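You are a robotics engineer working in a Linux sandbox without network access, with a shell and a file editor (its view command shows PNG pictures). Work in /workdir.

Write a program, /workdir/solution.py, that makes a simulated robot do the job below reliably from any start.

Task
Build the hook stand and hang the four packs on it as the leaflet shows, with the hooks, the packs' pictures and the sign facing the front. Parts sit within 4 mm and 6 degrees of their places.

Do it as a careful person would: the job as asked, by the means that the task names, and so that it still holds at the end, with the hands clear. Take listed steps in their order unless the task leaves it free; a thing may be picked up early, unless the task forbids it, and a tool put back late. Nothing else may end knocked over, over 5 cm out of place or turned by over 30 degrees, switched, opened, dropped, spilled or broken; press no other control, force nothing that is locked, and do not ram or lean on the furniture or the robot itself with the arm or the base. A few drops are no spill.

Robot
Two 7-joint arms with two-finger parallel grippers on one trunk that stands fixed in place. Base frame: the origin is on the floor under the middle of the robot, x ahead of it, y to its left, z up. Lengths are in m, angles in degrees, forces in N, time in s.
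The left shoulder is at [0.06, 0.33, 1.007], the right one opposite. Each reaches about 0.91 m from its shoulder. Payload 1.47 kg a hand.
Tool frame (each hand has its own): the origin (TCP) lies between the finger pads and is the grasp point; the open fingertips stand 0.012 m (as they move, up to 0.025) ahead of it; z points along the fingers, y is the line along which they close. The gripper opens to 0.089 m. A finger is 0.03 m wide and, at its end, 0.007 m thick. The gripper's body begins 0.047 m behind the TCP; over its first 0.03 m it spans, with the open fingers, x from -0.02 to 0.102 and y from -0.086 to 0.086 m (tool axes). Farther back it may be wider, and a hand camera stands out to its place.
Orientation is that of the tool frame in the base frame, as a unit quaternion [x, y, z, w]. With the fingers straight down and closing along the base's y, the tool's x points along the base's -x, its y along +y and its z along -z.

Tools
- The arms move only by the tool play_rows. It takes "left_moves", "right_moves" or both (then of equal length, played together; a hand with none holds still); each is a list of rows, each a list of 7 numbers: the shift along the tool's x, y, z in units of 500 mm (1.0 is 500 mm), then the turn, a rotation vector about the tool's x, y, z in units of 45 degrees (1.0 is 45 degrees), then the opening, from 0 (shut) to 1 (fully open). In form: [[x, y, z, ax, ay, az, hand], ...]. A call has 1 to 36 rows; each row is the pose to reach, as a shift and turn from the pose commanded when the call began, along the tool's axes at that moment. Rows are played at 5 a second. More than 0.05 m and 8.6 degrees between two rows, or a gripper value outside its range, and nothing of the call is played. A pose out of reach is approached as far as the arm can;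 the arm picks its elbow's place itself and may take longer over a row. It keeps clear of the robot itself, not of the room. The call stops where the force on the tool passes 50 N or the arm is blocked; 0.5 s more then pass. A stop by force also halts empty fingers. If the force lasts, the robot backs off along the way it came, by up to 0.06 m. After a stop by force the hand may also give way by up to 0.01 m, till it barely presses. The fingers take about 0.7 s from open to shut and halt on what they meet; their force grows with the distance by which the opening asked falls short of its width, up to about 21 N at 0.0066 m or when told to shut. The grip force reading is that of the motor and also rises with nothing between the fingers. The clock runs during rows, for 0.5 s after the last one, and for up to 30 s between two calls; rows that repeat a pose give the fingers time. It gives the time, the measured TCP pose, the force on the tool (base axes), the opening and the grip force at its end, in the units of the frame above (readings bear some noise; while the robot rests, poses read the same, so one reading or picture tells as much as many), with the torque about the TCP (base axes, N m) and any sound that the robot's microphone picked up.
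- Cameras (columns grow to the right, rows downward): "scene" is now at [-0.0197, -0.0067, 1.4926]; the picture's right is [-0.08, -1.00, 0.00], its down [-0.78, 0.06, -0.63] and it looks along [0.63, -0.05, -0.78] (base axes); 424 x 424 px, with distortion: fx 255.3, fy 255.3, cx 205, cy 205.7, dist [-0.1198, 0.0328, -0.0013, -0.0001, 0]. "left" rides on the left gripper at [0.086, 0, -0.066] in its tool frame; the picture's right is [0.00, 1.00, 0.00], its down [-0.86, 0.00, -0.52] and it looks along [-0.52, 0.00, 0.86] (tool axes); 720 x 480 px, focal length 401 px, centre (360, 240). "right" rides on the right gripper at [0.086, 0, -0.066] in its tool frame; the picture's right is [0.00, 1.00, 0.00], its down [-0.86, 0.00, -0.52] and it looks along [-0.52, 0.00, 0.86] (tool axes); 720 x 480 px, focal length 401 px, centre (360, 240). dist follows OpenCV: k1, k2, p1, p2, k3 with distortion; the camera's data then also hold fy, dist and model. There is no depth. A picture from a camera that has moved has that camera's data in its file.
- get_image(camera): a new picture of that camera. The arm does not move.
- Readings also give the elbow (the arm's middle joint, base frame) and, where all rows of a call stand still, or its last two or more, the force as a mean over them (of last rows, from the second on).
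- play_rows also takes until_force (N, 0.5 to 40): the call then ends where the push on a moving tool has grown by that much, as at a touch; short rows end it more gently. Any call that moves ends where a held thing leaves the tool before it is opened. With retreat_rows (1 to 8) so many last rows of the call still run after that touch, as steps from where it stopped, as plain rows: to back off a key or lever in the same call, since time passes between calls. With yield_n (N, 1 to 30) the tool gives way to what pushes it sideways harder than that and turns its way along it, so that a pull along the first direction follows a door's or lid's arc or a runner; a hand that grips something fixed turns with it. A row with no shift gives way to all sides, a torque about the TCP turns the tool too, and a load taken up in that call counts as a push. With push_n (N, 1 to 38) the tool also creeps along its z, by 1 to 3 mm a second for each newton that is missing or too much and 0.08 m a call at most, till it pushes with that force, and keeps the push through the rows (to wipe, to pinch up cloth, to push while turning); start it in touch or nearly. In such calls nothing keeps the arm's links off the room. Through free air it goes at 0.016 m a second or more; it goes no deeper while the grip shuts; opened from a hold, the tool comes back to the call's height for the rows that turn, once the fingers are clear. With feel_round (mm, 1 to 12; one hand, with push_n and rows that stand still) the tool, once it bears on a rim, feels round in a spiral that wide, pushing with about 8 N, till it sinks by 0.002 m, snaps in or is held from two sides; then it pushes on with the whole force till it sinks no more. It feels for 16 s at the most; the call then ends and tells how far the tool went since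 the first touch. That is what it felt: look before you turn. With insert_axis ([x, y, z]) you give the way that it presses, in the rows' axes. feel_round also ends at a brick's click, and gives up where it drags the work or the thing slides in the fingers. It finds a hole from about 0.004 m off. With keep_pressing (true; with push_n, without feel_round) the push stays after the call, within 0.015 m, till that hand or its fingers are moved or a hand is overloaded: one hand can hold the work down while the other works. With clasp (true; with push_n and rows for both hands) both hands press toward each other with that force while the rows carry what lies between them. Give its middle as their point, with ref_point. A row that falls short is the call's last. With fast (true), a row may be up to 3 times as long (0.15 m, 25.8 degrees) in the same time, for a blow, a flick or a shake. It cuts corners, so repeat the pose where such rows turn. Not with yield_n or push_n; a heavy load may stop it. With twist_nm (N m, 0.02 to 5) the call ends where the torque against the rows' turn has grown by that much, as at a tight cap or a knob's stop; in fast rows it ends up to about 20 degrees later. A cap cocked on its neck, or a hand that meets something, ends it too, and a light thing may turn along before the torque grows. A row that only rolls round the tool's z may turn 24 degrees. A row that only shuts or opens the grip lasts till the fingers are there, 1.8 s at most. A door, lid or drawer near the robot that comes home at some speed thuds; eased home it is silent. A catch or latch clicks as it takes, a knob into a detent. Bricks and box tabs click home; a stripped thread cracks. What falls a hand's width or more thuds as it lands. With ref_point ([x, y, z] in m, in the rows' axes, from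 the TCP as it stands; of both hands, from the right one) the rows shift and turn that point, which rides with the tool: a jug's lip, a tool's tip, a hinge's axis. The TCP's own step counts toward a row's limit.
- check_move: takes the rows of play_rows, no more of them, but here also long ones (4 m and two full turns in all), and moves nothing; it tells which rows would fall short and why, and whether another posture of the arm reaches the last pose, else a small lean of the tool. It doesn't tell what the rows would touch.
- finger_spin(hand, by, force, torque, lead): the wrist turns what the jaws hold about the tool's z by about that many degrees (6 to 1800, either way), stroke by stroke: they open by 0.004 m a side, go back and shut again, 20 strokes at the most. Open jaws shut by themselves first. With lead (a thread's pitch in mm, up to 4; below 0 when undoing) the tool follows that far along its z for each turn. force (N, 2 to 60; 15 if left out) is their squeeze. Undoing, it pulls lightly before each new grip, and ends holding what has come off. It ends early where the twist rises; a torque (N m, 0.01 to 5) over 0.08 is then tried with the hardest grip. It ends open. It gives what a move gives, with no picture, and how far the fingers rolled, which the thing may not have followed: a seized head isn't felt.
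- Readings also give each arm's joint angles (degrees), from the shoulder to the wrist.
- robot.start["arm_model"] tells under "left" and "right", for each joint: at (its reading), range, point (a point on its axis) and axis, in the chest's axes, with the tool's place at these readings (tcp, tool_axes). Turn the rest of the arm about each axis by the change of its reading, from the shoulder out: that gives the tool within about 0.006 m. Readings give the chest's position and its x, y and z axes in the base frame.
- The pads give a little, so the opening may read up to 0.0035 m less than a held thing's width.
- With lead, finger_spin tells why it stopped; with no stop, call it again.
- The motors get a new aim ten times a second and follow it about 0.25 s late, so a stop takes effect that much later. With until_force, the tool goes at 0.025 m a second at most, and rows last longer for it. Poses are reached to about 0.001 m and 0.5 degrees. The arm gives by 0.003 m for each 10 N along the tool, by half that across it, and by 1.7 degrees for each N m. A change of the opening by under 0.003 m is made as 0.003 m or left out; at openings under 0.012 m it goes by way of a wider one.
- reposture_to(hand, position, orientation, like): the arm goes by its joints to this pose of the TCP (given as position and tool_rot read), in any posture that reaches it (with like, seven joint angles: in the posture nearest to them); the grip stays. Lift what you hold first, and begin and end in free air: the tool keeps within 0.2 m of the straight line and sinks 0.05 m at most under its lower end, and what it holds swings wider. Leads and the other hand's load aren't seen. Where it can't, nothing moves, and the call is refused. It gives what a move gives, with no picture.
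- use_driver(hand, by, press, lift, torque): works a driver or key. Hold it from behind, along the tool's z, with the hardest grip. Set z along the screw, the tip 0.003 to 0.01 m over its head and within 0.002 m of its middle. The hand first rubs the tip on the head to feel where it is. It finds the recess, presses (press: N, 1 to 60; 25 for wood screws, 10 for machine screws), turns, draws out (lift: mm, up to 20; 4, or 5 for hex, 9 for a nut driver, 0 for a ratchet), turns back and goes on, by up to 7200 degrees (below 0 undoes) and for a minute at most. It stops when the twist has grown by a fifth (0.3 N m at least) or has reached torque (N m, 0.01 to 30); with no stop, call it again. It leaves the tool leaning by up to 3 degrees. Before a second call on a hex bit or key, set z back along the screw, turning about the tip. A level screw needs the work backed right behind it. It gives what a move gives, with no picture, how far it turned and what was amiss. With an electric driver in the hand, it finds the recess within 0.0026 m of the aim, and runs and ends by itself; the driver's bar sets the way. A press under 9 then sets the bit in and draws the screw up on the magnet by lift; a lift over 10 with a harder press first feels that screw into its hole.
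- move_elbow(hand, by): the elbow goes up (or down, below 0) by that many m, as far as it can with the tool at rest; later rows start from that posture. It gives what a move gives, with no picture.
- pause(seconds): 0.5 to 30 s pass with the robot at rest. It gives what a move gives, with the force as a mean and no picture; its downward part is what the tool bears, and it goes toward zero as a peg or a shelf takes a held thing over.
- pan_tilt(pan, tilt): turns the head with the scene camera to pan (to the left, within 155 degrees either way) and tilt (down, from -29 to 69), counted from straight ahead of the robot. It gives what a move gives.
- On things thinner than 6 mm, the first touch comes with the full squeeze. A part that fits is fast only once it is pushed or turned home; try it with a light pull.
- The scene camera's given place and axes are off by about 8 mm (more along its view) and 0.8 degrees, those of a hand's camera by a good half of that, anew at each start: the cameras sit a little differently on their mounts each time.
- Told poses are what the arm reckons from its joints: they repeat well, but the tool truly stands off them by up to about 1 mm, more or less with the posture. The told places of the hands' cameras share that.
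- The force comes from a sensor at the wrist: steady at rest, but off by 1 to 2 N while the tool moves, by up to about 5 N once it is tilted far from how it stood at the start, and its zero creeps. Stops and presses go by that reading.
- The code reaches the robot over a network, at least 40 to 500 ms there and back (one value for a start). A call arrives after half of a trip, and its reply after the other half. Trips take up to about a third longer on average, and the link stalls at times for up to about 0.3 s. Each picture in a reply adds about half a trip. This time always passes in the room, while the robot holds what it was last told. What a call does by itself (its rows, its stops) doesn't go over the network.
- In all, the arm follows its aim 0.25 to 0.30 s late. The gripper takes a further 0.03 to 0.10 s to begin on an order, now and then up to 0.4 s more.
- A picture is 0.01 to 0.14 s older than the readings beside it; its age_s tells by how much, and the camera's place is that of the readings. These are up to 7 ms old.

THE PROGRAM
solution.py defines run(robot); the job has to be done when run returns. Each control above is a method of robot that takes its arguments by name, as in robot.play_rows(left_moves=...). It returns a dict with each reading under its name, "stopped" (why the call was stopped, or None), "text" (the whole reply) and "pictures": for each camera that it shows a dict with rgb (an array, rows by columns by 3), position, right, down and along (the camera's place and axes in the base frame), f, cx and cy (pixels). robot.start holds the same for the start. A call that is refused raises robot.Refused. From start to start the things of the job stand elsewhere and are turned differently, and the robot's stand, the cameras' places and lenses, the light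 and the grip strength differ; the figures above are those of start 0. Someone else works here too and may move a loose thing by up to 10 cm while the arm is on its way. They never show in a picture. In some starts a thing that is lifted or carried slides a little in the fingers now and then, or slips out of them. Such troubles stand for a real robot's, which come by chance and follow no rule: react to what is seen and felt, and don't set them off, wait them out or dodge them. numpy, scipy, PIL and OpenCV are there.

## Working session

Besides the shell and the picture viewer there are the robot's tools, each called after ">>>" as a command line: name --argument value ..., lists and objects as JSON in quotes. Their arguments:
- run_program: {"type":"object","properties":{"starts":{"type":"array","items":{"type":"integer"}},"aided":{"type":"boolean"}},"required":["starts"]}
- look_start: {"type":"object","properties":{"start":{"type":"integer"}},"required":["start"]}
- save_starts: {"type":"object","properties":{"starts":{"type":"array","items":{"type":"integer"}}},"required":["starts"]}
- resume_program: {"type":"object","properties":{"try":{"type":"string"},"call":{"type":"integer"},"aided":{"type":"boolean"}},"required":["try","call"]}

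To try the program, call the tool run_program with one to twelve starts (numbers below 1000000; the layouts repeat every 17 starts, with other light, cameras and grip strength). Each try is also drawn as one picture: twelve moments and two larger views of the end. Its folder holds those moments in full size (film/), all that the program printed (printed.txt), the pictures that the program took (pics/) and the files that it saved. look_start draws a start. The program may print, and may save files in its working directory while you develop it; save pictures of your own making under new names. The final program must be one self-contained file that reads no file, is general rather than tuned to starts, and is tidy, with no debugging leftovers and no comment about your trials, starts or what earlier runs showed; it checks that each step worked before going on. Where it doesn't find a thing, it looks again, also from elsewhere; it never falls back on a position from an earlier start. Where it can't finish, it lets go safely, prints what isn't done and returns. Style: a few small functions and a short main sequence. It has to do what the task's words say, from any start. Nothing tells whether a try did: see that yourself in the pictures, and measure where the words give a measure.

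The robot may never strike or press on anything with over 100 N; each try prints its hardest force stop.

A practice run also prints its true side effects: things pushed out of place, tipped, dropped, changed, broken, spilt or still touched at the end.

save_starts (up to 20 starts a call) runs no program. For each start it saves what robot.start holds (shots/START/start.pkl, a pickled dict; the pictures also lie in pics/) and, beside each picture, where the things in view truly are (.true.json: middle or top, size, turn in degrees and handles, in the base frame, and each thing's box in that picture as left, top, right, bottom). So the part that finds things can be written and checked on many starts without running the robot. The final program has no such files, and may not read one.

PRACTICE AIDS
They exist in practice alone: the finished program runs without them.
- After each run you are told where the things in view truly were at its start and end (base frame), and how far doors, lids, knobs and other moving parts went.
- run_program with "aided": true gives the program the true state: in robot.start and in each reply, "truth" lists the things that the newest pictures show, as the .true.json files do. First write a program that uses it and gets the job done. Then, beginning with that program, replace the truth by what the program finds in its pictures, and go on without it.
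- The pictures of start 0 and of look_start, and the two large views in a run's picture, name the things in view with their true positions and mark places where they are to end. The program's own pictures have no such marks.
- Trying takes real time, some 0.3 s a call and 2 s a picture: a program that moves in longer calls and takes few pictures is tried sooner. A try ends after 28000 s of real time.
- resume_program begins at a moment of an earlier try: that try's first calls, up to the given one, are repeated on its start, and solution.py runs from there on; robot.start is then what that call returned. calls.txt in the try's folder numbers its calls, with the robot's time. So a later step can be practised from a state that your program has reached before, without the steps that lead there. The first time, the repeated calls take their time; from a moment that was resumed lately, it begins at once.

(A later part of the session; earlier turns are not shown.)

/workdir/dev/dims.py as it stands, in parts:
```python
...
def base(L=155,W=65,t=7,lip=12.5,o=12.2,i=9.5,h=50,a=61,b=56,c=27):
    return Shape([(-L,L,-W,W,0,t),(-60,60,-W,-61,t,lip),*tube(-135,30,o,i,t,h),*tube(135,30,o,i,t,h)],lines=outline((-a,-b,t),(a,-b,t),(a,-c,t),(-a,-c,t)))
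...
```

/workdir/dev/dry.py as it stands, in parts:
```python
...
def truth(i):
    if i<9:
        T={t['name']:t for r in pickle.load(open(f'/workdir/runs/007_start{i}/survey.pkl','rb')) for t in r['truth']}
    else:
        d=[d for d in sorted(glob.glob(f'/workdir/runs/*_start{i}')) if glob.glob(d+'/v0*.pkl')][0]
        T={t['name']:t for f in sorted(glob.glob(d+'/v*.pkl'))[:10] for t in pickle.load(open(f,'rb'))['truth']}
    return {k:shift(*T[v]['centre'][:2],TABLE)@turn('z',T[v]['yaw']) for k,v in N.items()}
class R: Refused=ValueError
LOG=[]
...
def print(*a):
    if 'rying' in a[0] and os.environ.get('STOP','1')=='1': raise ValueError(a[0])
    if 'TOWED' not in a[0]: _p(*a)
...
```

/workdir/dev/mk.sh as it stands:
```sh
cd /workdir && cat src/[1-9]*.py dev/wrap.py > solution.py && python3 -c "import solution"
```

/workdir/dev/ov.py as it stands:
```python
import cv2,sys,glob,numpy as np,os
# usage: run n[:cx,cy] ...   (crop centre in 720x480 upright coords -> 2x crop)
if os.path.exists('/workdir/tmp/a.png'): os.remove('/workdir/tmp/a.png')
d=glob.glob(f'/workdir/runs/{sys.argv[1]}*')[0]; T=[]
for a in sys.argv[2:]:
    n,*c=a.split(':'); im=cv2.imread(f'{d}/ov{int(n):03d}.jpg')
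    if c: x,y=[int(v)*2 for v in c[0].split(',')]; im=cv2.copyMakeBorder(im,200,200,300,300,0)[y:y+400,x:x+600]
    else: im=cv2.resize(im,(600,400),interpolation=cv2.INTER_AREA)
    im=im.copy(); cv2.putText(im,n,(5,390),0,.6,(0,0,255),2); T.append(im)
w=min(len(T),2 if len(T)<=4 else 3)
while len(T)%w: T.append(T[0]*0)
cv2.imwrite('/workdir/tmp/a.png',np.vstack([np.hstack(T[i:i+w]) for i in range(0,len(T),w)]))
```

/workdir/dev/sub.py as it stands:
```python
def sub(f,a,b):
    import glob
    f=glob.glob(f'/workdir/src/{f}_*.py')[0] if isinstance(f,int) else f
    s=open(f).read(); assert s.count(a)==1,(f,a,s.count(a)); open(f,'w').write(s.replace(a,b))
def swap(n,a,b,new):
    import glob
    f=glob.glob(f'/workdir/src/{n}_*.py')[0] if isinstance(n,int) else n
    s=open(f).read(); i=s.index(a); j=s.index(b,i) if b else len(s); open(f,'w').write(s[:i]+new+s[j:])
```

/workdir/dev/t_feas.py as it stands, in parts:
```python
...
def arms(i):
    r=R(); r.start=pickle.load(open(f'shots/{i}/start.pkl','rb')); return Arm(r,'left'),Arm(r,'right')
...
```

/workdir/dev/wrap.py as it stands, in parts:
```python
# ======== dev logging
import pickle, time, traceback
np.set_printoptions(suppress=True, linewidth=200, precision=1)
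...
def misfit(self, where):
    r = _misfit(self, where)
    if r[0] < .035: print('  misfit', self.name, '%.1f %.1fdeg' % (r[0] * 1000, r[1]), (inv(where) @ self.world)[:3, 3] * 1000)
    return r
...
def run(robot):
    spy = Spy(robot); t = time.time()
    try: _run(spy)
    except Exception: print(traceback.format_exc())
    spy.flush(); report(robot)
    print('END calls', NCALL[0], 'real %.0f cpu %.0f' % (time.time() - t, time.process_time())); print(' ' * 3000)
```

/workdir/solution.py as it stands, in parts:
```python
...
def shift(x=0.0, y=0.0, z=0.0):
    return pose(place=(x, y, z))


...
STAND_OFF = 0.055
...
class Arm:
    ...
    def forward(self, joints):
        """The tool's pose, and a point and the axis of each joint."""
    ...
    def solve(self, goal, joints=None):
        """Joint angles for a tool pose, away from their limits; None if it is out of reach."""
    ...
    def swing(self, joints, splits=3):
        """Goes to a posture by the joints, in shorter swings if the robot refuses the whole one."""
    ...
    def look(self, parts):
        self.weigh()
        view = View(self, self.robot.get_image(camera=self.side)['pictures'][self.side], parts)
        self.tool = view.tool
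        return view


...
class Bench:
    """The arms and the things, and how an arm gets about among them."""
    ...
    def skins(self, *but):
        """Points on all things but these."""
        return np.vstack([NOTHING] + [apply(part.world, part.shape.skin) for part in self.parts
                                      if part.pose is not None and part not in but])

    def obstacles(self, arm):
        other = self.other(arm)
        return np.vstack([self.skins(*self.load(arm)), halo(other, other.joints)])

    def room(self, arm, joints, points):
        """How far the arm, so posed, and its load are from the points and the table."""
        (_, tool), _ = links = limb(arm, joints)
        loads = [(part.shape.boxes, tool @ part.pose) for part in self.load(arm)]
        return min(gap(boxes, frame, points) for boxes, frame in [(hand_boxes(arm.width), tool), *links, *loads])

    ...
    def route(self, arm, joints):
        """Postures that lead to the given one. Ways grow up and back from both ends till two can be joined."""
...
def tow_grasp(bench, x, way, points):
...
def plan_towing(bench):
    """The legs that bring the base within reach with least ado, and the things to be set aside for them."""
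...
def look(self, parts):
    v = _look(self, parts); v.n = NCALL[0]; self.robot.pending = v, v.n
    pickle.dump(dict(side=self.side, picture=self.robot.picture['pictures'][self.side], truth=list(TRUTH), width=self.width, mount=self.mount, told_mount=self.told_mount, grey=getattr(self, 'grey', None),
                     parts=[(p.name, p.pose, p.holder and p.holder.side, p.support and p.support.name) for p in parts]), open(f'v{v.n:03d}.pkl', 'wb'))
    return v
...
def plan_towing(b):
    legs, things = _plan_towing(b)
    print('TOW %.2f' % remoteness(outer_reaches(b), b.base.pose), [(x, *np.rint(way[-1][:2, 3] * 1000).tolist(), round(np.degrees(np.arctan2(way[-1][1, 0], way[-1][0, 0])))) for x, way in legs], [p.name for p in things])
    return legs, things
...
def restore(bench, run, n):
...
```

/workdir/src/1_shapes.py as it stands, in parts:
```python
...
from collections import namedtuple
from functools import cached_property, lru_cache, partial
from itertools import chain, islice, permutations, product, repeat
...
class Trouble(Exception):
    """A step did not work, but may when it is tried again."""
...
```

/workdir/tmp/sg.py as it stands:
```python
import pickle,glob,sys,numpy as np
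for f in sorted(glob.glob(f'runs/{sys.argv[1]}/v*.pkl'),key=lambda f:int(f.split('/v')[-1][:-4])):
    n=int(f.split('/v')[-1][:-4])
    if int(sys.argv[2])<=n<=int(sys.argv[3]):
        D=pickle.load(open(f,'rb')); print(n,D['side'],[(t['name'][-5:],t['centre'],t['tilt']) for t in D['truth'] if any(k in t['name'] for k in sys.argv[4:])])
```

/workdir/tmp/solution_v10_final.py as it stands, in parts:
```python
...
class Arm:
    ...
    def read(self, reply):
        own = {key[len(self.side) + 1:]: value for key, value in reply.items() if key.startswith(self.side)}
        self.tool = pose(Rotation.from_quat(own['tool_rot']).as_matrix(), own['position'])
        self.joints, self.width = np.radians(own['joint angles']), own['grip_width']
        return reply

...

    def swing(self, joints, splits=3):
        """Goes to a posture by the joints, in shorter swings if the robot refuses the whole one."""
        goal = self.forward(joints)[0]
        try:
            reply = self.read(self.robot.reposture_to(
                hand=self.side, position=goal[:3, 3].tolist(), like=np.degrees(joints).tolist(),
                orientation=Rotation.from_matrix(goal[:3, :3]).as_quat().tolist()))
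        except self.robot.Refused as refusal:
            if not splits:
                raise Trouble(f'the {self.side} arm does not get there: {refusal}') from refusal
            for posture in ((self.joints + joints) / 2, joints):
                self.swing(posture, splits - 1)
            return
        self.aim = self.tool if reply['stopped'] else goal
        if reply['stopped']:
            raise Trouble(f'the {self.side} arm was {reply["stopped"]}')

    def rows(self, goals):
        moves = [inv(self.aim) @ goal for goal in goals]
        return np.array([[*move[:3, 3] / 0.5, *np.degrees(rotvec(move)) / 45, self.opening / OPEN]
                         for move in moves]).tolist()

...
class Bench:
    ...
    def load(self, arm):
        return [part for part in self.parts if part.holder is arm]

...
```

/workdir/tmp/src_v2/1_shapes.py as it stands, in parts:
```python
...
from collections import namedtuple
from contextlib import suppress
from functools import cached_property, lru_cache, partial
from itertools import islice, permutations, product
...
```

```bash
cd /workdir && python3 tmp/sg.py 036_start12 60 134 board hook | cut -c1-260; python3 dev/ov.py 036_start12 98 115 120 131; ls runs/036_start12/pics | sed -n '1,5p'; grep -v '^ *$' runs/036_start12/printed.txt | grep -i 'sound\|thud' | head
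```

```text
62 left [(' hook', [0.585, 0.375, 0.78], 1), (' hook', [0.608, 0.333, 0.78], 1), (' hook', [0.63, 0.291, 0.78], 1), (' hook', [0.653, 0.248, 0.78], 1)]
65 left [(' hook', [0.585, 0.375, 0.78], 1), (' hook', [0.608, 0.333, 0.78], 1), (' hook', [0.63, 0.291, 0.78], 1), (' hook', [0.653, 0.248, 0.78], 1), ('board', [0.659, 0.333, 0.765], 0)]
68 left [(' hook', [0.585, 0.375, 0.78], 1), (' hook', [0.608, 0.333, 0.78], 1), (' hook', [0.63, 0.291, 0.78], 1), (' hook', [0.653, 0.248, 0.78], 1), ('board', [0.659, 0.333, 0.765], 0)]
71 left [(' hook', [0.585, 0.375, 0.78], 1), (' hook', [0.608, 0.333, 0.78], 1), (' hook', [0.63, 0.291, 0.78], 1), (' hook', [0.653, 0.248, 0.78], 1), ('board', [0.659, 0.333, 0.765], 0)]
74 left [(' hook', [0.585, 0.375, 0.78], 1), (' hook', [0.608, 0.333, 0.78], 1), (' hook', [0.63, 0.291, 0.78], 1), (' hook', [0.653, 0.248, 0.78], 1), ('board', [0.659, 0.333, 0.765], 0)]
78 left [(' hook', [0.585, 0.375, 0.78], 1), (' hook', [0.608, 0.333, 0.78], 1), (' hook', [0.63, 0.291, 0.78], 1), (' hook', [0.653, 0.248, 0.78], 1), ('board', [0.659, 0.333, 0.765], 0)]
90 left [(' hook', [0.585, 0.375, 0.78], 1), (' hook', [0.608, 0.333, 0.78], 1), (' hook', [0.63, 0.291, 0.78], 1), (' hook', [0.653, 0.248, 0.78], 1), ('board', [0.659, 0.333, 0.765], 0)]
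95 left [(' hook', [0.585, 0.375, 0.78], 1), (' hook', [0.608, 0.333, 0.78], 1), (' hook', [0.63, 0.291, 0.78], 1), (' hook', [0.653, 0.248, 0.78], 1), ('board', [0.659, 0.333, 0.765], 0)]
98 left [(' hook', [0.585, 0.375, 0.78], 1), (' hook', [0.608, 0.333, 0.78], 1), (' hook', [0.63, 0.291, 0.78], 1), (' hook', [0.653, 0.248, 0.78], 1), ('board', [0.659, 0.333, 0.765], 0)]
103 right [(' hook', [0.585, 0.375, 0.78], 1), (' hook', [0.608, 0.333, 0.78], 1), (' hook', [0.63, 0.291, 0.78], 1), (' hook', [0.653, 0.248, 0.78], 1), ('board', [0.659, 0.333, 0.765], 0)]
115 right [(' hook', [0.585, 0.375, 0.78], 1), (' hook', [0.608, 0.333, 0.78], 1), (' hook', [0.63, 0.291, 0.78], 1), (' hook', [0.653, 0.248, 0.78], 1)]
120 left [(' hook', [0.959, -0.02, 0.749], 90), (' hook', [0.707, 0.127, 0.746], 90), (' hook', [0.749, 0.074, 0.757], 90), (' hook', [0.737, 0.069, 0.756], 90), ('board', [0.754, 0.182, 0.837], 109)]
131 left [(' hook', [0.959, -0.02, 0.749], 90), (' hook', [0.665, 0.181, 0.747], 92), (' hook', [0.675, 0.18, 0.749], 89), (' hook', [0.645, 0.141, 0.757], 90), ('board', [0.655, 0.325, 0.765], 0)]
134 left [(' hook', [0.959, -0.02, 0.749], 90), (' hook', [0.665, 0.181, 0.747], 92), (' hook', [0.675, 0.18, 0.749], 89), (' hook', [0.645, 0.141, 0.757], 90), ('board', [0.655, 0.325, 0.765], 0)]
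000_left.json
000_left.png
000_right.json
000_right.png
000_scene.json
```

View /workdir/tmp/a.png

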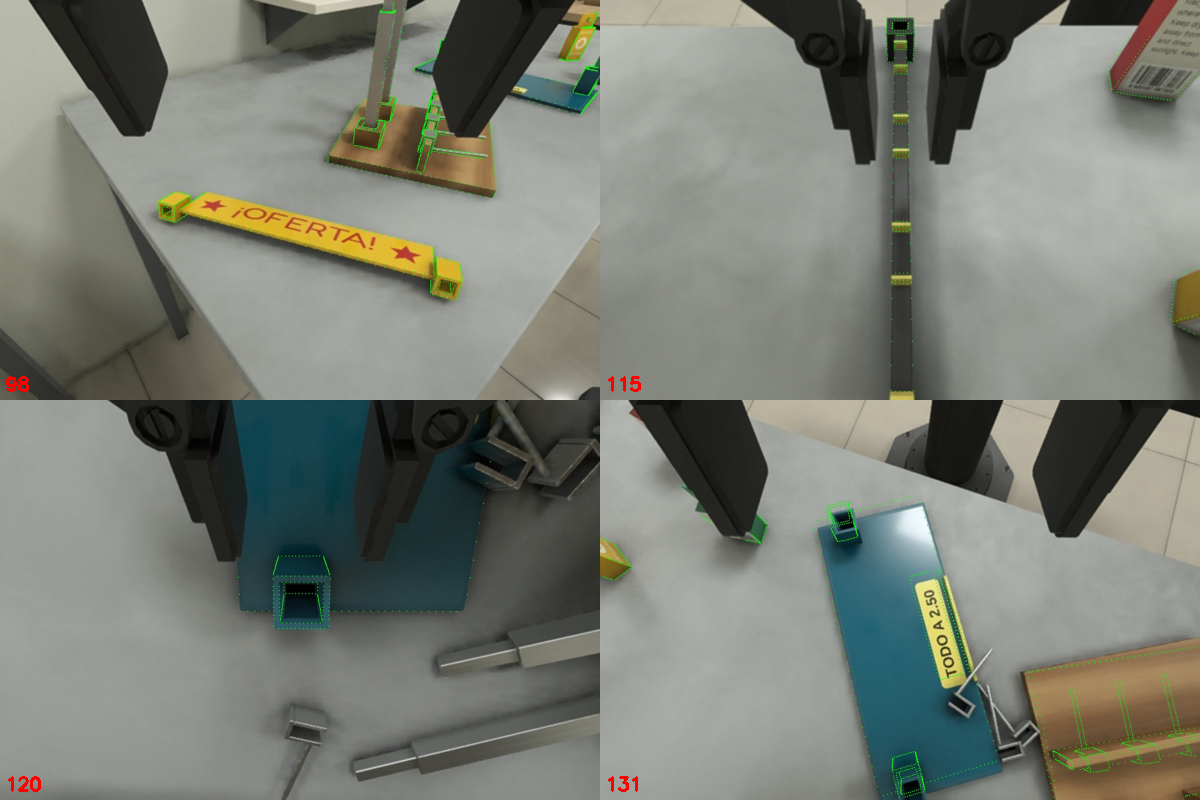

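```bash
cd /workdir && cat > tmp/res3.py <<'E'

def _run(robot):
    b = Bench(robot); restore(b, '036_start12', 117); arm = b.arms[0]
    legs, things = plan_towing(b); x, way = legs[0]
    arm, g = tow_grasp(b, x, way, b.skins(b.base)); goal = b.base.pose @ g.entry @ shift(z=-STAND_OFF)
    q0 = arm.joints; q = arm.solve(goal); R = b.route(arm, q); pts = b.obstacles(arm)
    print(arm.side, 'from', np.degrees(q0), 'route', np.degrees(R))
    for s in np.linspace(0, 1, 21):
        j = q0 + s * (R[0] - q0); print('%.2f' % s, arm.forward(j)[0][:3, 3] * 1000, 'room %.0f' % (1000 * b.room(arm, j, pts)))
    r = robot.reposture_to(hand=arm.side, position=arm.forward(R[0])[0][:3, 3].tolist(), like=np.degrees(R[0]).tolist(), orientation=Rotation.from_matrix(arm.forward(R[0])[0][:3, :3]).as_quat().tolist())
    print(r['text'][:1500]); arm.look(b.parts); print([(t['name'], t['centre'], t['tilt']) for t in TRUTH])
E
sh dev/mk.sh; cat tmp/res3.py >> solution.py
```

```text
(no output)
```

>>> resume_program --try "036_start12" --call 117 --aided true

```text
start 12: the program ran to its end; ended at 280 s after 7 calls; force stops 0; side effects: none; picture: runs/037_start12/film.png
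truly, at the start (base frame, m): stand base middle [0.695, -0.008, 0.765], turned -175.0 degrees; stand post middle [0.691, 0.401, 0.853], turned -62.0 degrees; stand post middle [0.733, 0.322, 0.853], turned -62.0 degrees; cross bar middle [0.441, 0.002, 0.753], turned -90.0 degrees; display hook middle [0.585, 0.375, 0.78], turned -62.0 degrees; display hook middle [0.608, 0.333, 0.78], turned -62.0 degrees; display hook middle [0.63, 0.291, 0.78], turned -62.0 degrees; display hook middle [0.653, 0.248, 0.78], turned -62.0 degrees; hair tie pack middle [0.504, -0.272, 0.788], turned -102.0 degrees; dental floss pack middle [0.572, -0.163, 0.788], turned -82.0 degrees; plaster pack middle [0.66, -0.295, 0.788], turned -118.0 degrees; lip balm pack middle [0.799, -0.328, 0.788], turned 38.0 degrees; offer sign middle [0.487, 0.039, 0.769], turned 86.0 degrees
truly, at the end (base frame, m): stand base middle [0.695, -0.008, 0.765], turned -175.0 degrees; stand post middle [0.804, 0.219, 0.853], turned -93.0 degrees; cross bar middle [0.602, -0.44, 0.753], turned 0.0 degrees; hair tie pack middle [0.504, -0.272, 0.788], turned -102.0 degrees; dental floss pack middle [0.572, -0.163, 0.788], turned -82.0 degrees; plaster pack middle [0.66, -0.295, 0.788], turned -118.0 degrees; lip balm pack middle [0.799, -0.328, 0.788], turned 38.0 degrees; offer sign middle [0.619, 0.585, 0.749], turned -150.0 degrees; parts board middle [0.734, 0.186, 0.765], turned -93.0 degrees; leaflet middle [1.035, 0.04, 1.013], turned -91.0 degrees
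```

```bash
cd /workdir && grep -v '^ *$' runs/037_start12/printed.txt | sed 's/  */ /g' | cut -c1-400 | head -60
```

```text
TOW 65.40 [(-0.135, 625.0, 51.0, -144)] []
left from [-39.8 -29.1 -2. 122.2 -0.9 86.9 -41.6] route [[ 30. 59.4 0. 64.9 -67.9 28.4 89.3]]
0.00 [ 300.2 549.8 1100.6] room 50
0.05 [ 328. 563.4 1100.1] room 50
0.10 [ 359.1 573.8 1098.9] room 50
0.15 [ 393. 580.5 1096.7] room 50
0.20 [ 429.4 582.8 1093.6] room 50
0.25 [ 467.7 580.5 1089.3] room 50
0.30 [ 507.4 573. 1083.7] room 50
0.35 [ 547.7 560.1 1076.7] room 50
0.40 [ 588. 541.6 1068.3] room 50
0.45 [ 627.4 517.3 1058.1] room 50
0.50 [ 665.1 487.2 1046.3] room 50
0.55 [ 700.3 451.6 1032.6] room 36
0.60 [ 732. 410.8 1017.1] room 30
0.65 [759.5 365. 999.6] room 30
0.70 [782. 314.9 980.1] room 34
0.75 [798.8 261.2 958.7] room 31
0.80 [809.2 204.6 935.3] room 48
0.85 [812.9 146.1 910.1] room 44
0.90 [809.4 86.6 883.1] room 41
0.95 [798.4 27.1 854.3] room 26
1.00 [780. -31.3 824. ] room 28
t: 276.8
left_position: [0.78, -0.0314, 0.8237]
left_tool_rot: [0.906, 0.037, 0.421, -0.021]
left_wrist_force: [-0.2, 0.2, -0.1]
left_ft_torque: [0.01, -0.04, -0.01]
left_grip_width: 0.0388
left_grasp_force: 0.2
left_joint angles: [31.4, 59.5, -2.5, 64.9, -65.2, 27.4, 88.1]
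left_elbow: [0.299, 0.1871, 1.111]
right_position: [0.3009, -0.5501, 1.1003]
right_tool_rot: [1.0, -0.002, 0.002, -0.001]
right_wrist_force: [0.4, -0.1, -0.4]
right_ft_torque: [0.03, 0.05, 0.01]
right_grip_width: 0.0192
right_grasp_force: 0.2
right_joint angles: [-40.3, -29.0, -1.6, 122.2, -0.6, 86.7, -41.5]
right_elbow: [-0.014, -0.269, 1.2891]
chest position: [-0.0, -0.0001, 1.0071]
chest axes: [[1.0, -0.0001, 0.0], [0.0001, 1.0, 0.0], [0.0, 0.0, 1.0]]
head pan, tilt: [6.0, 42.1]
[('stand base', [0.695, -0.008, 0.765], 0), ('stand post', [0.804, 0.219, 0.853], 7), ('stand post', [0.799, 0.13, 0.853], 7), ('cross bar', [0.602, -0.44, 0.753], 0), ('display hook', [0.692, 0.254, 0.78], 2), ('display hook', [0.69, 0.221, 0.78], 2), ('display hook', [0.688, 0.179, 0.78], 3), ('display hook', [0.685, 0.117, 0.78], 2), ('hair tie pack', [0.504, -0.272, 0.788], 0), ('dental floss 
RESULT BAD post 7,-247,4/-8/7 post -263,-247,4/-8/7 bar 130,392,-168/-5/0 display hook ? display hook ? display hook ? display hook ? pack 312,254,-88/73/0 pack 169,152,-88/93/0 pack 27,291,-88/57/0 pack -175,336,-88/-147/0 sign 24,-627,-210/25/104
END calls 121 real 11 cpu 5
```

```bash
cd /workdir && cat > tmp/res3.py <<'E'

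def _run(robot):
    b = Bench(robot); restore(b, '036_start12', 117); arm = b.arms[0]
    q0 = arm.joints; q1 = np.radians([30., 59.4, 0., 64.9, -67.9, 28.4, 89.3]); J = lambda s: q0 + s * (q1 - q0)
    def state(tag):
        r = robot.get_image(camera='scene'); T = [t['centre'] for t in r['truth'] if 'post' in t['name']]; print(tag, T); return T
    def dev(a, c):
        P = np.array([arm.forward(J(s))[0][:3, 3] for s in np.linspace(a, c, 41)]); d = (P[-1] - P[0]) / norm(P[-1] - P[0])
        return 'stray %.0f / %.0f' % (1000 * norm(np.cross(P - P[0], d), axis=1).max(), 1000 * norm(P - np.linspace(P[0], P[-1], 41), axis=1).max())
    def walk(a, c):
        for s in np.linspace(a, c, int(abs(c - a) / .05 + 1.5))[1:]: arm.swing(J(s), 0)
    robot.pan_tilt(pan=20, tilt=45); state('start'); walk(0, 1); walk(1, 0); state('walked')
    for a in (.5, .35, .25, .2, .15, .1, .05, 0):
        walk(0, a); t = robot.pause(seconds=.5)['t']; arm.swing(J(1), 0); t = robot.pause(seconds=.5)['t'] - t; walk(1, .5); arm.swing(J(0))
        T = state('from %.2f %s time %.1f' % (a, dev(a, 1), t))
        if any(min(norm(np.subtract(c, o)) for o in ([0.691, 0.401, 0.853], [0.733, 0.322, 0.853])) > .004 for c in T): break
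E
sh dev/mk.sh; cat tmp/res3.py >> solution.py
```

```text
(no output)
```

>>> resume_program --try "036_start12" --call 117 --aided true

```text
start 12: the program ran to its end; ended at 456 s after 138 calls; force stops 1, the hardest at 90 N; side effects: hk post0 is still touched; hk post1 is still touched; picture: runs/038_start12/film.png
truly, at the start (base frame, m): stand base middle [0.695, -0.008, 0.765], turned -175.0 degrees; stand post middle [0.691, 0.401, 0.853], turned -62.0 degrees; stand post middle [0.733, 0.322, 0.853], turned -62.0 degrees; cross bar middle [0.441, 0.002, 0.753], turned -90.0 degrees; display hook middle [0.585, 0.375, 0.78], turned -62.0 degrees; display hook middle [0.608, 0.333, 0.78], turned -62.0 degrees; display hook middle [0.63, 0.291, 0.78], turned -62.0 degrees; display hook middle [0.653, 0.248, 0.78], turned -62.0 degrees; hair tie pack middle [0.504, -0.272, 0.788], turned -102.0 degrees; dental floss pack middle [0.572, -0.163, 0.788], turned -82.0 degrees; plaster pack middle [0.66, -0.295, 0.788], turned -118.0 degrees; lip balm pack middle [0.799, -0.328, 0.788], turned 38.0 degrees; offer sign middle [0.487, 0.039, 0.769], turned 86.0 degrees
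truly, at the end (base frame, m): stand base middle [0.687, -0.065, 0.765], turned 176.0 degrees; stand post middle [0.751, 0.148, 0.854], turned -95.0 degrees; stand post middle [0.752, 0.039, 0.857], turned -95.0 degrees; cross bar middle [0.602, -0.44, 0.753], turned 0.0 degrees; display hook middle [0.65, 0.177, 0.781], turned -95.0 degrees; display hook middle [0.646, 0.127, 0.781], turned -95.0 degrees; display hook middle [0.642, 0.075, 0.78], turned -95.0 degrees; display hook middle [0.638, 0.021, 0.78], turned -95.0 degrees; hair tie pack middle [0.504, -0.272, 0.788], turned -102.0 degrees; dental floss pack middle [0.572, -0.163, 0.788], turned -82.0 degrees; plaster pack middle [0.66, -0.295, 0.788], turned -118.0 degrees; lip balm pack middle [0.799, -0.328, 0.788], turned 38.0 degrees; parts board middle [0.69, 0.1, 0.766], turned -95.0 degrees; leaflet middle [1.035, 0.04, 1.013], turned -91.0 degrees
```

```bash
cd /workdir && grep -v '^ *$' runs/038_start12/printed.txt | grep -v RESULT | sed 's/  */ /g' | cut -c1-200 | head -30
```

```text
start [[0.691, 0.401, 0.853], [0.733, 0.322, 0.853]]
walked [[0.691, 0.401, 0.853], [0.733, 0.322, 0.853]]
from 0.50 stray 83 / 86 time 3.5 [[0.691, 0.401, 0.853], [0.733, 0.322, 0.853]]
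from 0.35 stray 131 / 138 time 4.7 [[0.691, 0.401, 0.853], [0.733, 0.322, 0.853]]
from 0.25 stray 165 / 175 time 5.1 [[0.691, 0.401, 0.853], [0.733, 0.322, 0.853]]
from 0.20 stray 183 / 195 time 4.2 [[0.691, 0.401, 0.853], [0.733, 0.322, 0.853]]
 #252 reposture_to left {} f [0.3 3.8 1.9] w 38.8 T [-27. 14. -22.] stopped (left hand): the force on the tool passed its limit at 90 N (the readings are from {'stops so far': '1, the hardest at 90 N'
Traceback (most recent call last):
 File "solution.py", line 1859, in run
 try: _run(spy)
 ~~~~^^^^^
 File "solution.py", line 1876, in _run
 walk(0, a); t = robot.pause(seconds=.5)['t']; arm.swing(J(1), 0); t = robot.pause(seconds=.5)['t'] - t; walk(1, .5); arm.swing(J(0))
 ~~~~~~~~~^^^^^^^^^
 File "solution.py", line 757, in swing
 raise Trouble(f'the {self.side} arm was {reply["stopped"]}')
<run_path>.Trouble: the left arm was stopped (left hand): the force on the tool passed its limit at 90 N (the readings are from after the stop); the commanded pose is now the measured one
END calls 252 real 113 cpu 2
```

```bash
cd /workdir && cat > tmp/e.py <<'E'
exec(open('dev/sub.py').read())
swap(3,'    def swing(self','    def rows(self','''    def is_plain(self, joints):
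        """Whether a swing to the posture neither bulges nor dips so far that the robot picks a way of its own."""
        way = np.array([self.forward(posture)[0][:3, 3] for posture in np.linspace(self.joints, joints, 17)])
        bulge = norm(way - np.linspace(way[0], way[-1], len(way)), axis=1).max()
        return bulge < 0.12 and way[:, 2].min() > way[[0, -1], 2].min() - 0.025

    def swing(self, joints, splits=4):
        """Goes to a posture by the joints, in shorter swings if the whole one is not plain or is refused."""
        goal, reply = self.forward(joints)[0], None
        if self.is_plain(joints):
            with suppress(self.robot.Refused):
                reply = self.read(self.robot.reposture_to(
                    hand=self.side, position=goal[:3, 3].tolist(), like=np.degrees(joints).tolist(),
                    orientation=Rotation.from_matrix(goal[:3, :3]).as_quat().tolist()))
        if reply:
            self.aim = self.tool if reply['stopped'] else goal
            if reply['stopped']:
                raise Trouble(f'the {self.side} arm was {reply["stopped"]}')
        elif splits:
            for posture in ((self.joints + joints) / 2, joints):
                self.swing(posture, splits - 1)
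        else:
            raise Trouble(f'the {self.side} arm does not get there')

''')
sub(1,'from functools import','from contextlib import suppress\nfrom functools import')
E
python3 tmp/e.py && sh dev/mk.sh; python3 tmp/sg.py 036_start3 30 62 sign; sed -n '38,53p' runs/036_start3/calls.txt | tr '\n' ';'; ls runs/036_start3/film; cat dev/dry.py | head -40; cat dev/dry.sh
```

```text
32 right [(' sign', [0.484, -0.023, 0.769], 0)]
36 right [(' sign', [0.484, -0.023, 0.769], 0)]
50 right [(' sign', [0.236, 0.113, 0.028], 42)]
53 right [(' sign', [0.236, 0.113, 0.028], 43)]
58 right [(' sign', [0.236, 0.113, 0.028], 43)]
61 right [(' sign', [0.237, 0.113, 0.028], 44)]
38 95.0 s play_rows;39 96.7 s play_rows;40 99.4 s play_rows;41 100.6 s reposture_to;42 101.9 s play_rows;43 103.5 s pause;44 105.0 s play_rows;45 106.5 s play_rows;46 107.9 s play_rows;47 109.8 s play_rows;48 112.1 s reposture_to;49 113.3 s pause;50 113.5 s get_image;51 117.2 s reposture_to;52 118.3 s pause;53 118.5 s get_image;00_0s.png
01_23s.png
02_41s.png
03_75s.png
04_99s.png
05_118s.png
06_157s.png
07_188s.png
08_225s.png
09_252s.png
10_300s.png
11_330s.png
import pickle,sys,time,glob,os
exec(''.join(open(f).read() for f in sorted(glob.glob('/workdir/src/[1-9]*.py'))))
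np.set_printoptions(suppress=True,precision=0,linewidth=200)
N={'base':'stand base','board':'parts board','cross bar':'cross bar','sign':'offer sign','red pack':'hair tie pack','green pack':'dental floss pack','yellow pack':'plaster pack','purple pack':'lip balm pack','leaflet':'leaflet'}
def truth(i):
    if i<9:
        T={t['name']:t for r in pickle.load(open(f'/workdir/runs/007_start{i}/survey.pkl','rb')) for t in r['truth']}
    else:
        d=[d for d in sorted(glob.glob(f'/workdir/runs/*_start{i}')) if glob.glob(d+'/v0*.pkl')][0]
        T={t['name']:t for f in sorted(glob.glob(d+'/v*.pkl'))[:10] for t in pickle.load(open(f,'rb'))['truth']}
    return {k:shift(*T[v]['centre'][:2],TABLE)@turn('z',T[v]['yaw']) for k,v in N.items()}
class R: Refused=ValueError
LOG=[]
def swing(s,q): s.joints=q; s.tool=s.aim=s.forward(q)[0]; LOG.append('.')
Arm.swing=swing
def play(goals,**o):
    for a,g in goals.items():
        q=a.solve(g[-1],a.joints)
        if q is None: LOG.append('UNREACH')
        else: a.joints=q
        a.tool=a.aim=g[-1]; a.width=max(a.opening,W[0])
    return True
W=[0]
Arm.look=lambda s,p:type('V',(),dict(camera=s.tool@s.mount))
Arm.weigh=lambda s:0; check_perch=lambda *a:False; aligned=lambda v,k:v
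confirm=refit=track=locate=lambda *a,**k:True; fit=lambda *a:0; search=lambda *a,**k:1; six=terr=lambda *a:''
_reach=reach_for
def reach_for(b,a,p,g):
    W[0]=g.width; T=p.world@g.entry; LOG.append(' %s:%s%.0f'%(p.name.split()[0][:4],a.side[0],np.degrees(np.arccos(min(-T[2,2],1))))+('@%.0f'%(g.tool[0,3]*1000) if p.shape in(BAR,SIGN) else '')); _reach(b,a,p,g)
_sv=side_view
def side_view(*a):
    r=_sv(*a); LOG.append('s' if r else 'NOSIDE'); return r
_pt=plan_towing
def plan_towing(b):
    l,t=_pt(b); LOG.append(' TOW%.1f'%remoteness(outer_reaches(b),b.base.pose)); return l,t
_route=Bench.route
def route(b,a,q):
    try: return _route(b,a,q)
    except Trouble:
        P=b.obstacles(a); _p('NOWAY',np.degrees(a.joints),np.degrees(q),a.tool[:3,3]*1000,a.forward(q)[0][:3,3]*1000,[round(b.room(a,j,P)*1000) for j in (a.joints,q)]); raise
cd /workdir; rm -f tmp/a.png tmp/dd*; echo "$@" | tr ' ' '\n' | OMP_NUM_THREADS=1 xargs -P2 -I{} sh -c 'python3 dev/dry.py {} > tmp/dd{} 2>&1'
for i in "$@"; do cat tmp/dd$i; done
python3 -c "
import cv2,sys,numpy as np
T=[cv2.imread(f'tmp/dry{i}.png') for i in sys.argv[1:]]; w=2 if len(T)<5 else 3
while len(T)%w: T.append(T[0]*0)
cv2.imwrite('tmp/a.png',np.vstack([np.hstack(T[i:i+w]) for i in range(0,len(T),w)]))" "$@"
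```

View /workdir/runs/036_start3/film.png

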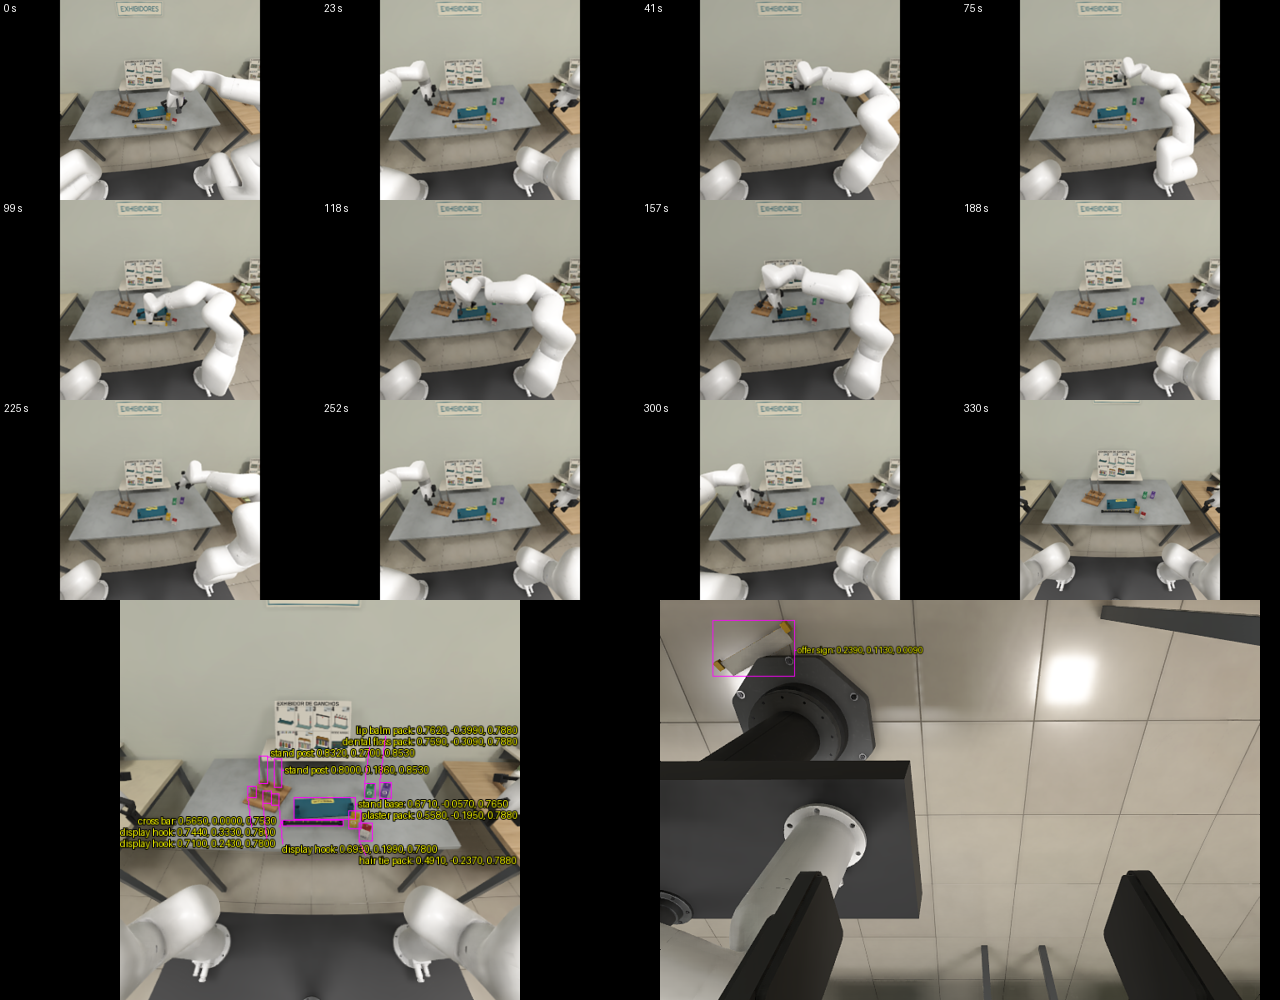

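```bash
cd /workdir && cat > tmp/res3.py <<'E'

def _run(robot):
    for c in ('scene', 'right', 'left'): print(c, [(t['centre'], t['tilt']) for t in robot.get_image(camera=c)['truth'] if 'sign' in t['name']])
E
sh dev/mk.sh; cat tmp/res3.py >> solution.py
```

```text
(no output)
```

>>> resume_program --try "036_start3" --call 43 --aided true

```text
start 3: the program ran to its end; ended at 106 s after 7 calls; force stops 0; side effects: hk sign on the floor; picture: runs/039_start3/film.png
truly, at the start (base frame, m): stand base middle [0.671, -0.057, 0.765], turned 94.0 degrees; stand post middle [0.832, 0.27, 0.853], turned -111.0 degrees; stand post middle [0.8, 0.186, 0.853], turned -111.0 degrees; cross bar middle [0.565, 0.0, 0.753], turned -90.0 degrees; display hook middle [0.744, 0.333, 0.78], turned -111.0 degrees; display hook middle [0.727, 0.288, 0.78], turned -111.0 degrees; display hook middle [0.71, 0.243, 0.78], turned -111.0 degrees; display hook middle [0.693, 0.199, 0.78], turned -111.0 degrees; hair tie pack middle [0.491, -0.237, 0.788], turned 62.0 degrees; dental floss pack middle [0.759, -0.309, 0.788], turned -100.0 degrees; plaster pack middle [0.558, -0.195, 0.788], turned -110.0 degrees; offer sign middle [0.484, -0.023, 0.769], turned 81.0 degrees
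truly, at the end (base frame, m): stand base middle [0.671, -0.057, 0.765], turned 94.0 degrees; stand post middle [0.832, 0.27, 0.853], turned -111.0 degrees; stand post middle [0.8, 0.186, 0.853], turned -111.0 degrees; cross bar middle [0.565, 0.0, 0.753], turned -90.0 degrees; display hook middle [0.727, 0.288, 0.78], turned -111.0 degrees; display hook middle [0.693, 0.199, 0.78], turned -111.0 degrees; hair tie pack middle [0.491, -0.237, 0.788], turned 62.0 degrees; plaster pack middle [0.558, -0.195, 0.788], turned -110.0 degrees; offer sign middle [0.236, 0.113, 0.028], turned -73.0 degrees; parts board middle [0.76, 0.25, 0.765], turned -111.0 degrees
```

```bash
cd /workdir && head -3 runs/039_start3/printed.txt; cat > dev/dryswing.py <<'E'
src=open('/workdir/dev/dry.py').read().split("if __name__")[0]
exec(src)
C=[]
def swing2(s,q):
    P=np.array([s.forward(j)[0][:3,3] for j in np.linspace(s.joints,q,25)]); d=(P[-1]-P[0])/(norm(P[-1]-P[0])+1e-9)
    C.append((norm(np.cross(P-P[0],d),axis=1).max()>.2,P[[0,-1],2].min()-P[:,2].min()>.05,not s.is_plain(q))); swing(s,q)
Arm.swing=swing2
i=int(sys.argv[1]); r=R(); r.start=pickle.load(open(f'/workdir/shots/{i}/start.pkl','rb')); TR=truth(i); run(r)
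_p(i,len(C),'swings; bulge>0.2, dip>0.05, split:',np.sum(C,0), 'Trying' in ''.join(LOG) or 'Stopped' in ''.join(LOG))
E
seq 0 16 | OMP_NUM_THREADS=1 timeout 560 xargs -P2 -I{} python3 dev/dryswing.py {}
```

```text
scene [([0.236, 0.113, 0.028], 42)]
right [([0.236, 0.113, 0.028], 42)]
left [([0.236, 0.113, 0.028], 42)]
1 90 swings; bulge>0.2, dip>0.05, split: [1 0 5] False
2 95 swings; bulge>0.2, dip>0.05, split: [0 0 7] False
0 105 swings; bulge>0.2, dip>0.05, split: [1 0 6] False
4 95 swings; bulge>0.2, dip>0.05, split: [1 0 6] False
3 97 swings; bulge>0.2, dip>0.05, split: [0 0 5] False
5 96 swings; bulge>0.2, dip>0.05, split: [1 0 8] False
6 84 swings; bulge>0.2, dip>0.05, split: [0 0 2] False
7 99 swings; bulge>0.2, dip>0.05, split: [1 0 9] False
9 84 swings; bulge>0.2, dip>0.05, split: [0 0 7] False
8 105 swings; bulge>0.2, dip>0.05, split: [1 0 7] False
11 85 swings; bulge>0.2, dip>0.05, split: [1 0 2] False
10 95 swings; bulge>0.2, dip>0.05, split: [2 0 7] False
12 109 swings; bulge>0.2, dip>0.05, split: [0 0 6] False
13 101 swings; bulge>0.2, dip>0.05, split: [1 0 2] False
14 78 swings; bulge>0.2, dip>0.05, split: [0 0 4] False
15 85 swings; bulge>0.2, dip>0.05, split: [0 0 4] False
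16 80 swings; bulge>0.2, dip>0.05, split: [1 0 5] False
```

```bash
cd /workdir && sed -i "s/^import pickle, time, traceback/import pickle, sys, time, traceback/; s/    if r\[0\] < .035: print('  misfit'/    if r[0] < .035 and sys._getframe(1).f_code.co_name != '<genexpr>': print('  misfit'/" dev/wrap.py; echo "post_1 bar hook" > tmp/inject.txt; sh dev/mk.sh; cat dev/inject.py >> solution.py; python3 -c "import solution"
```

```text
(no output)
```

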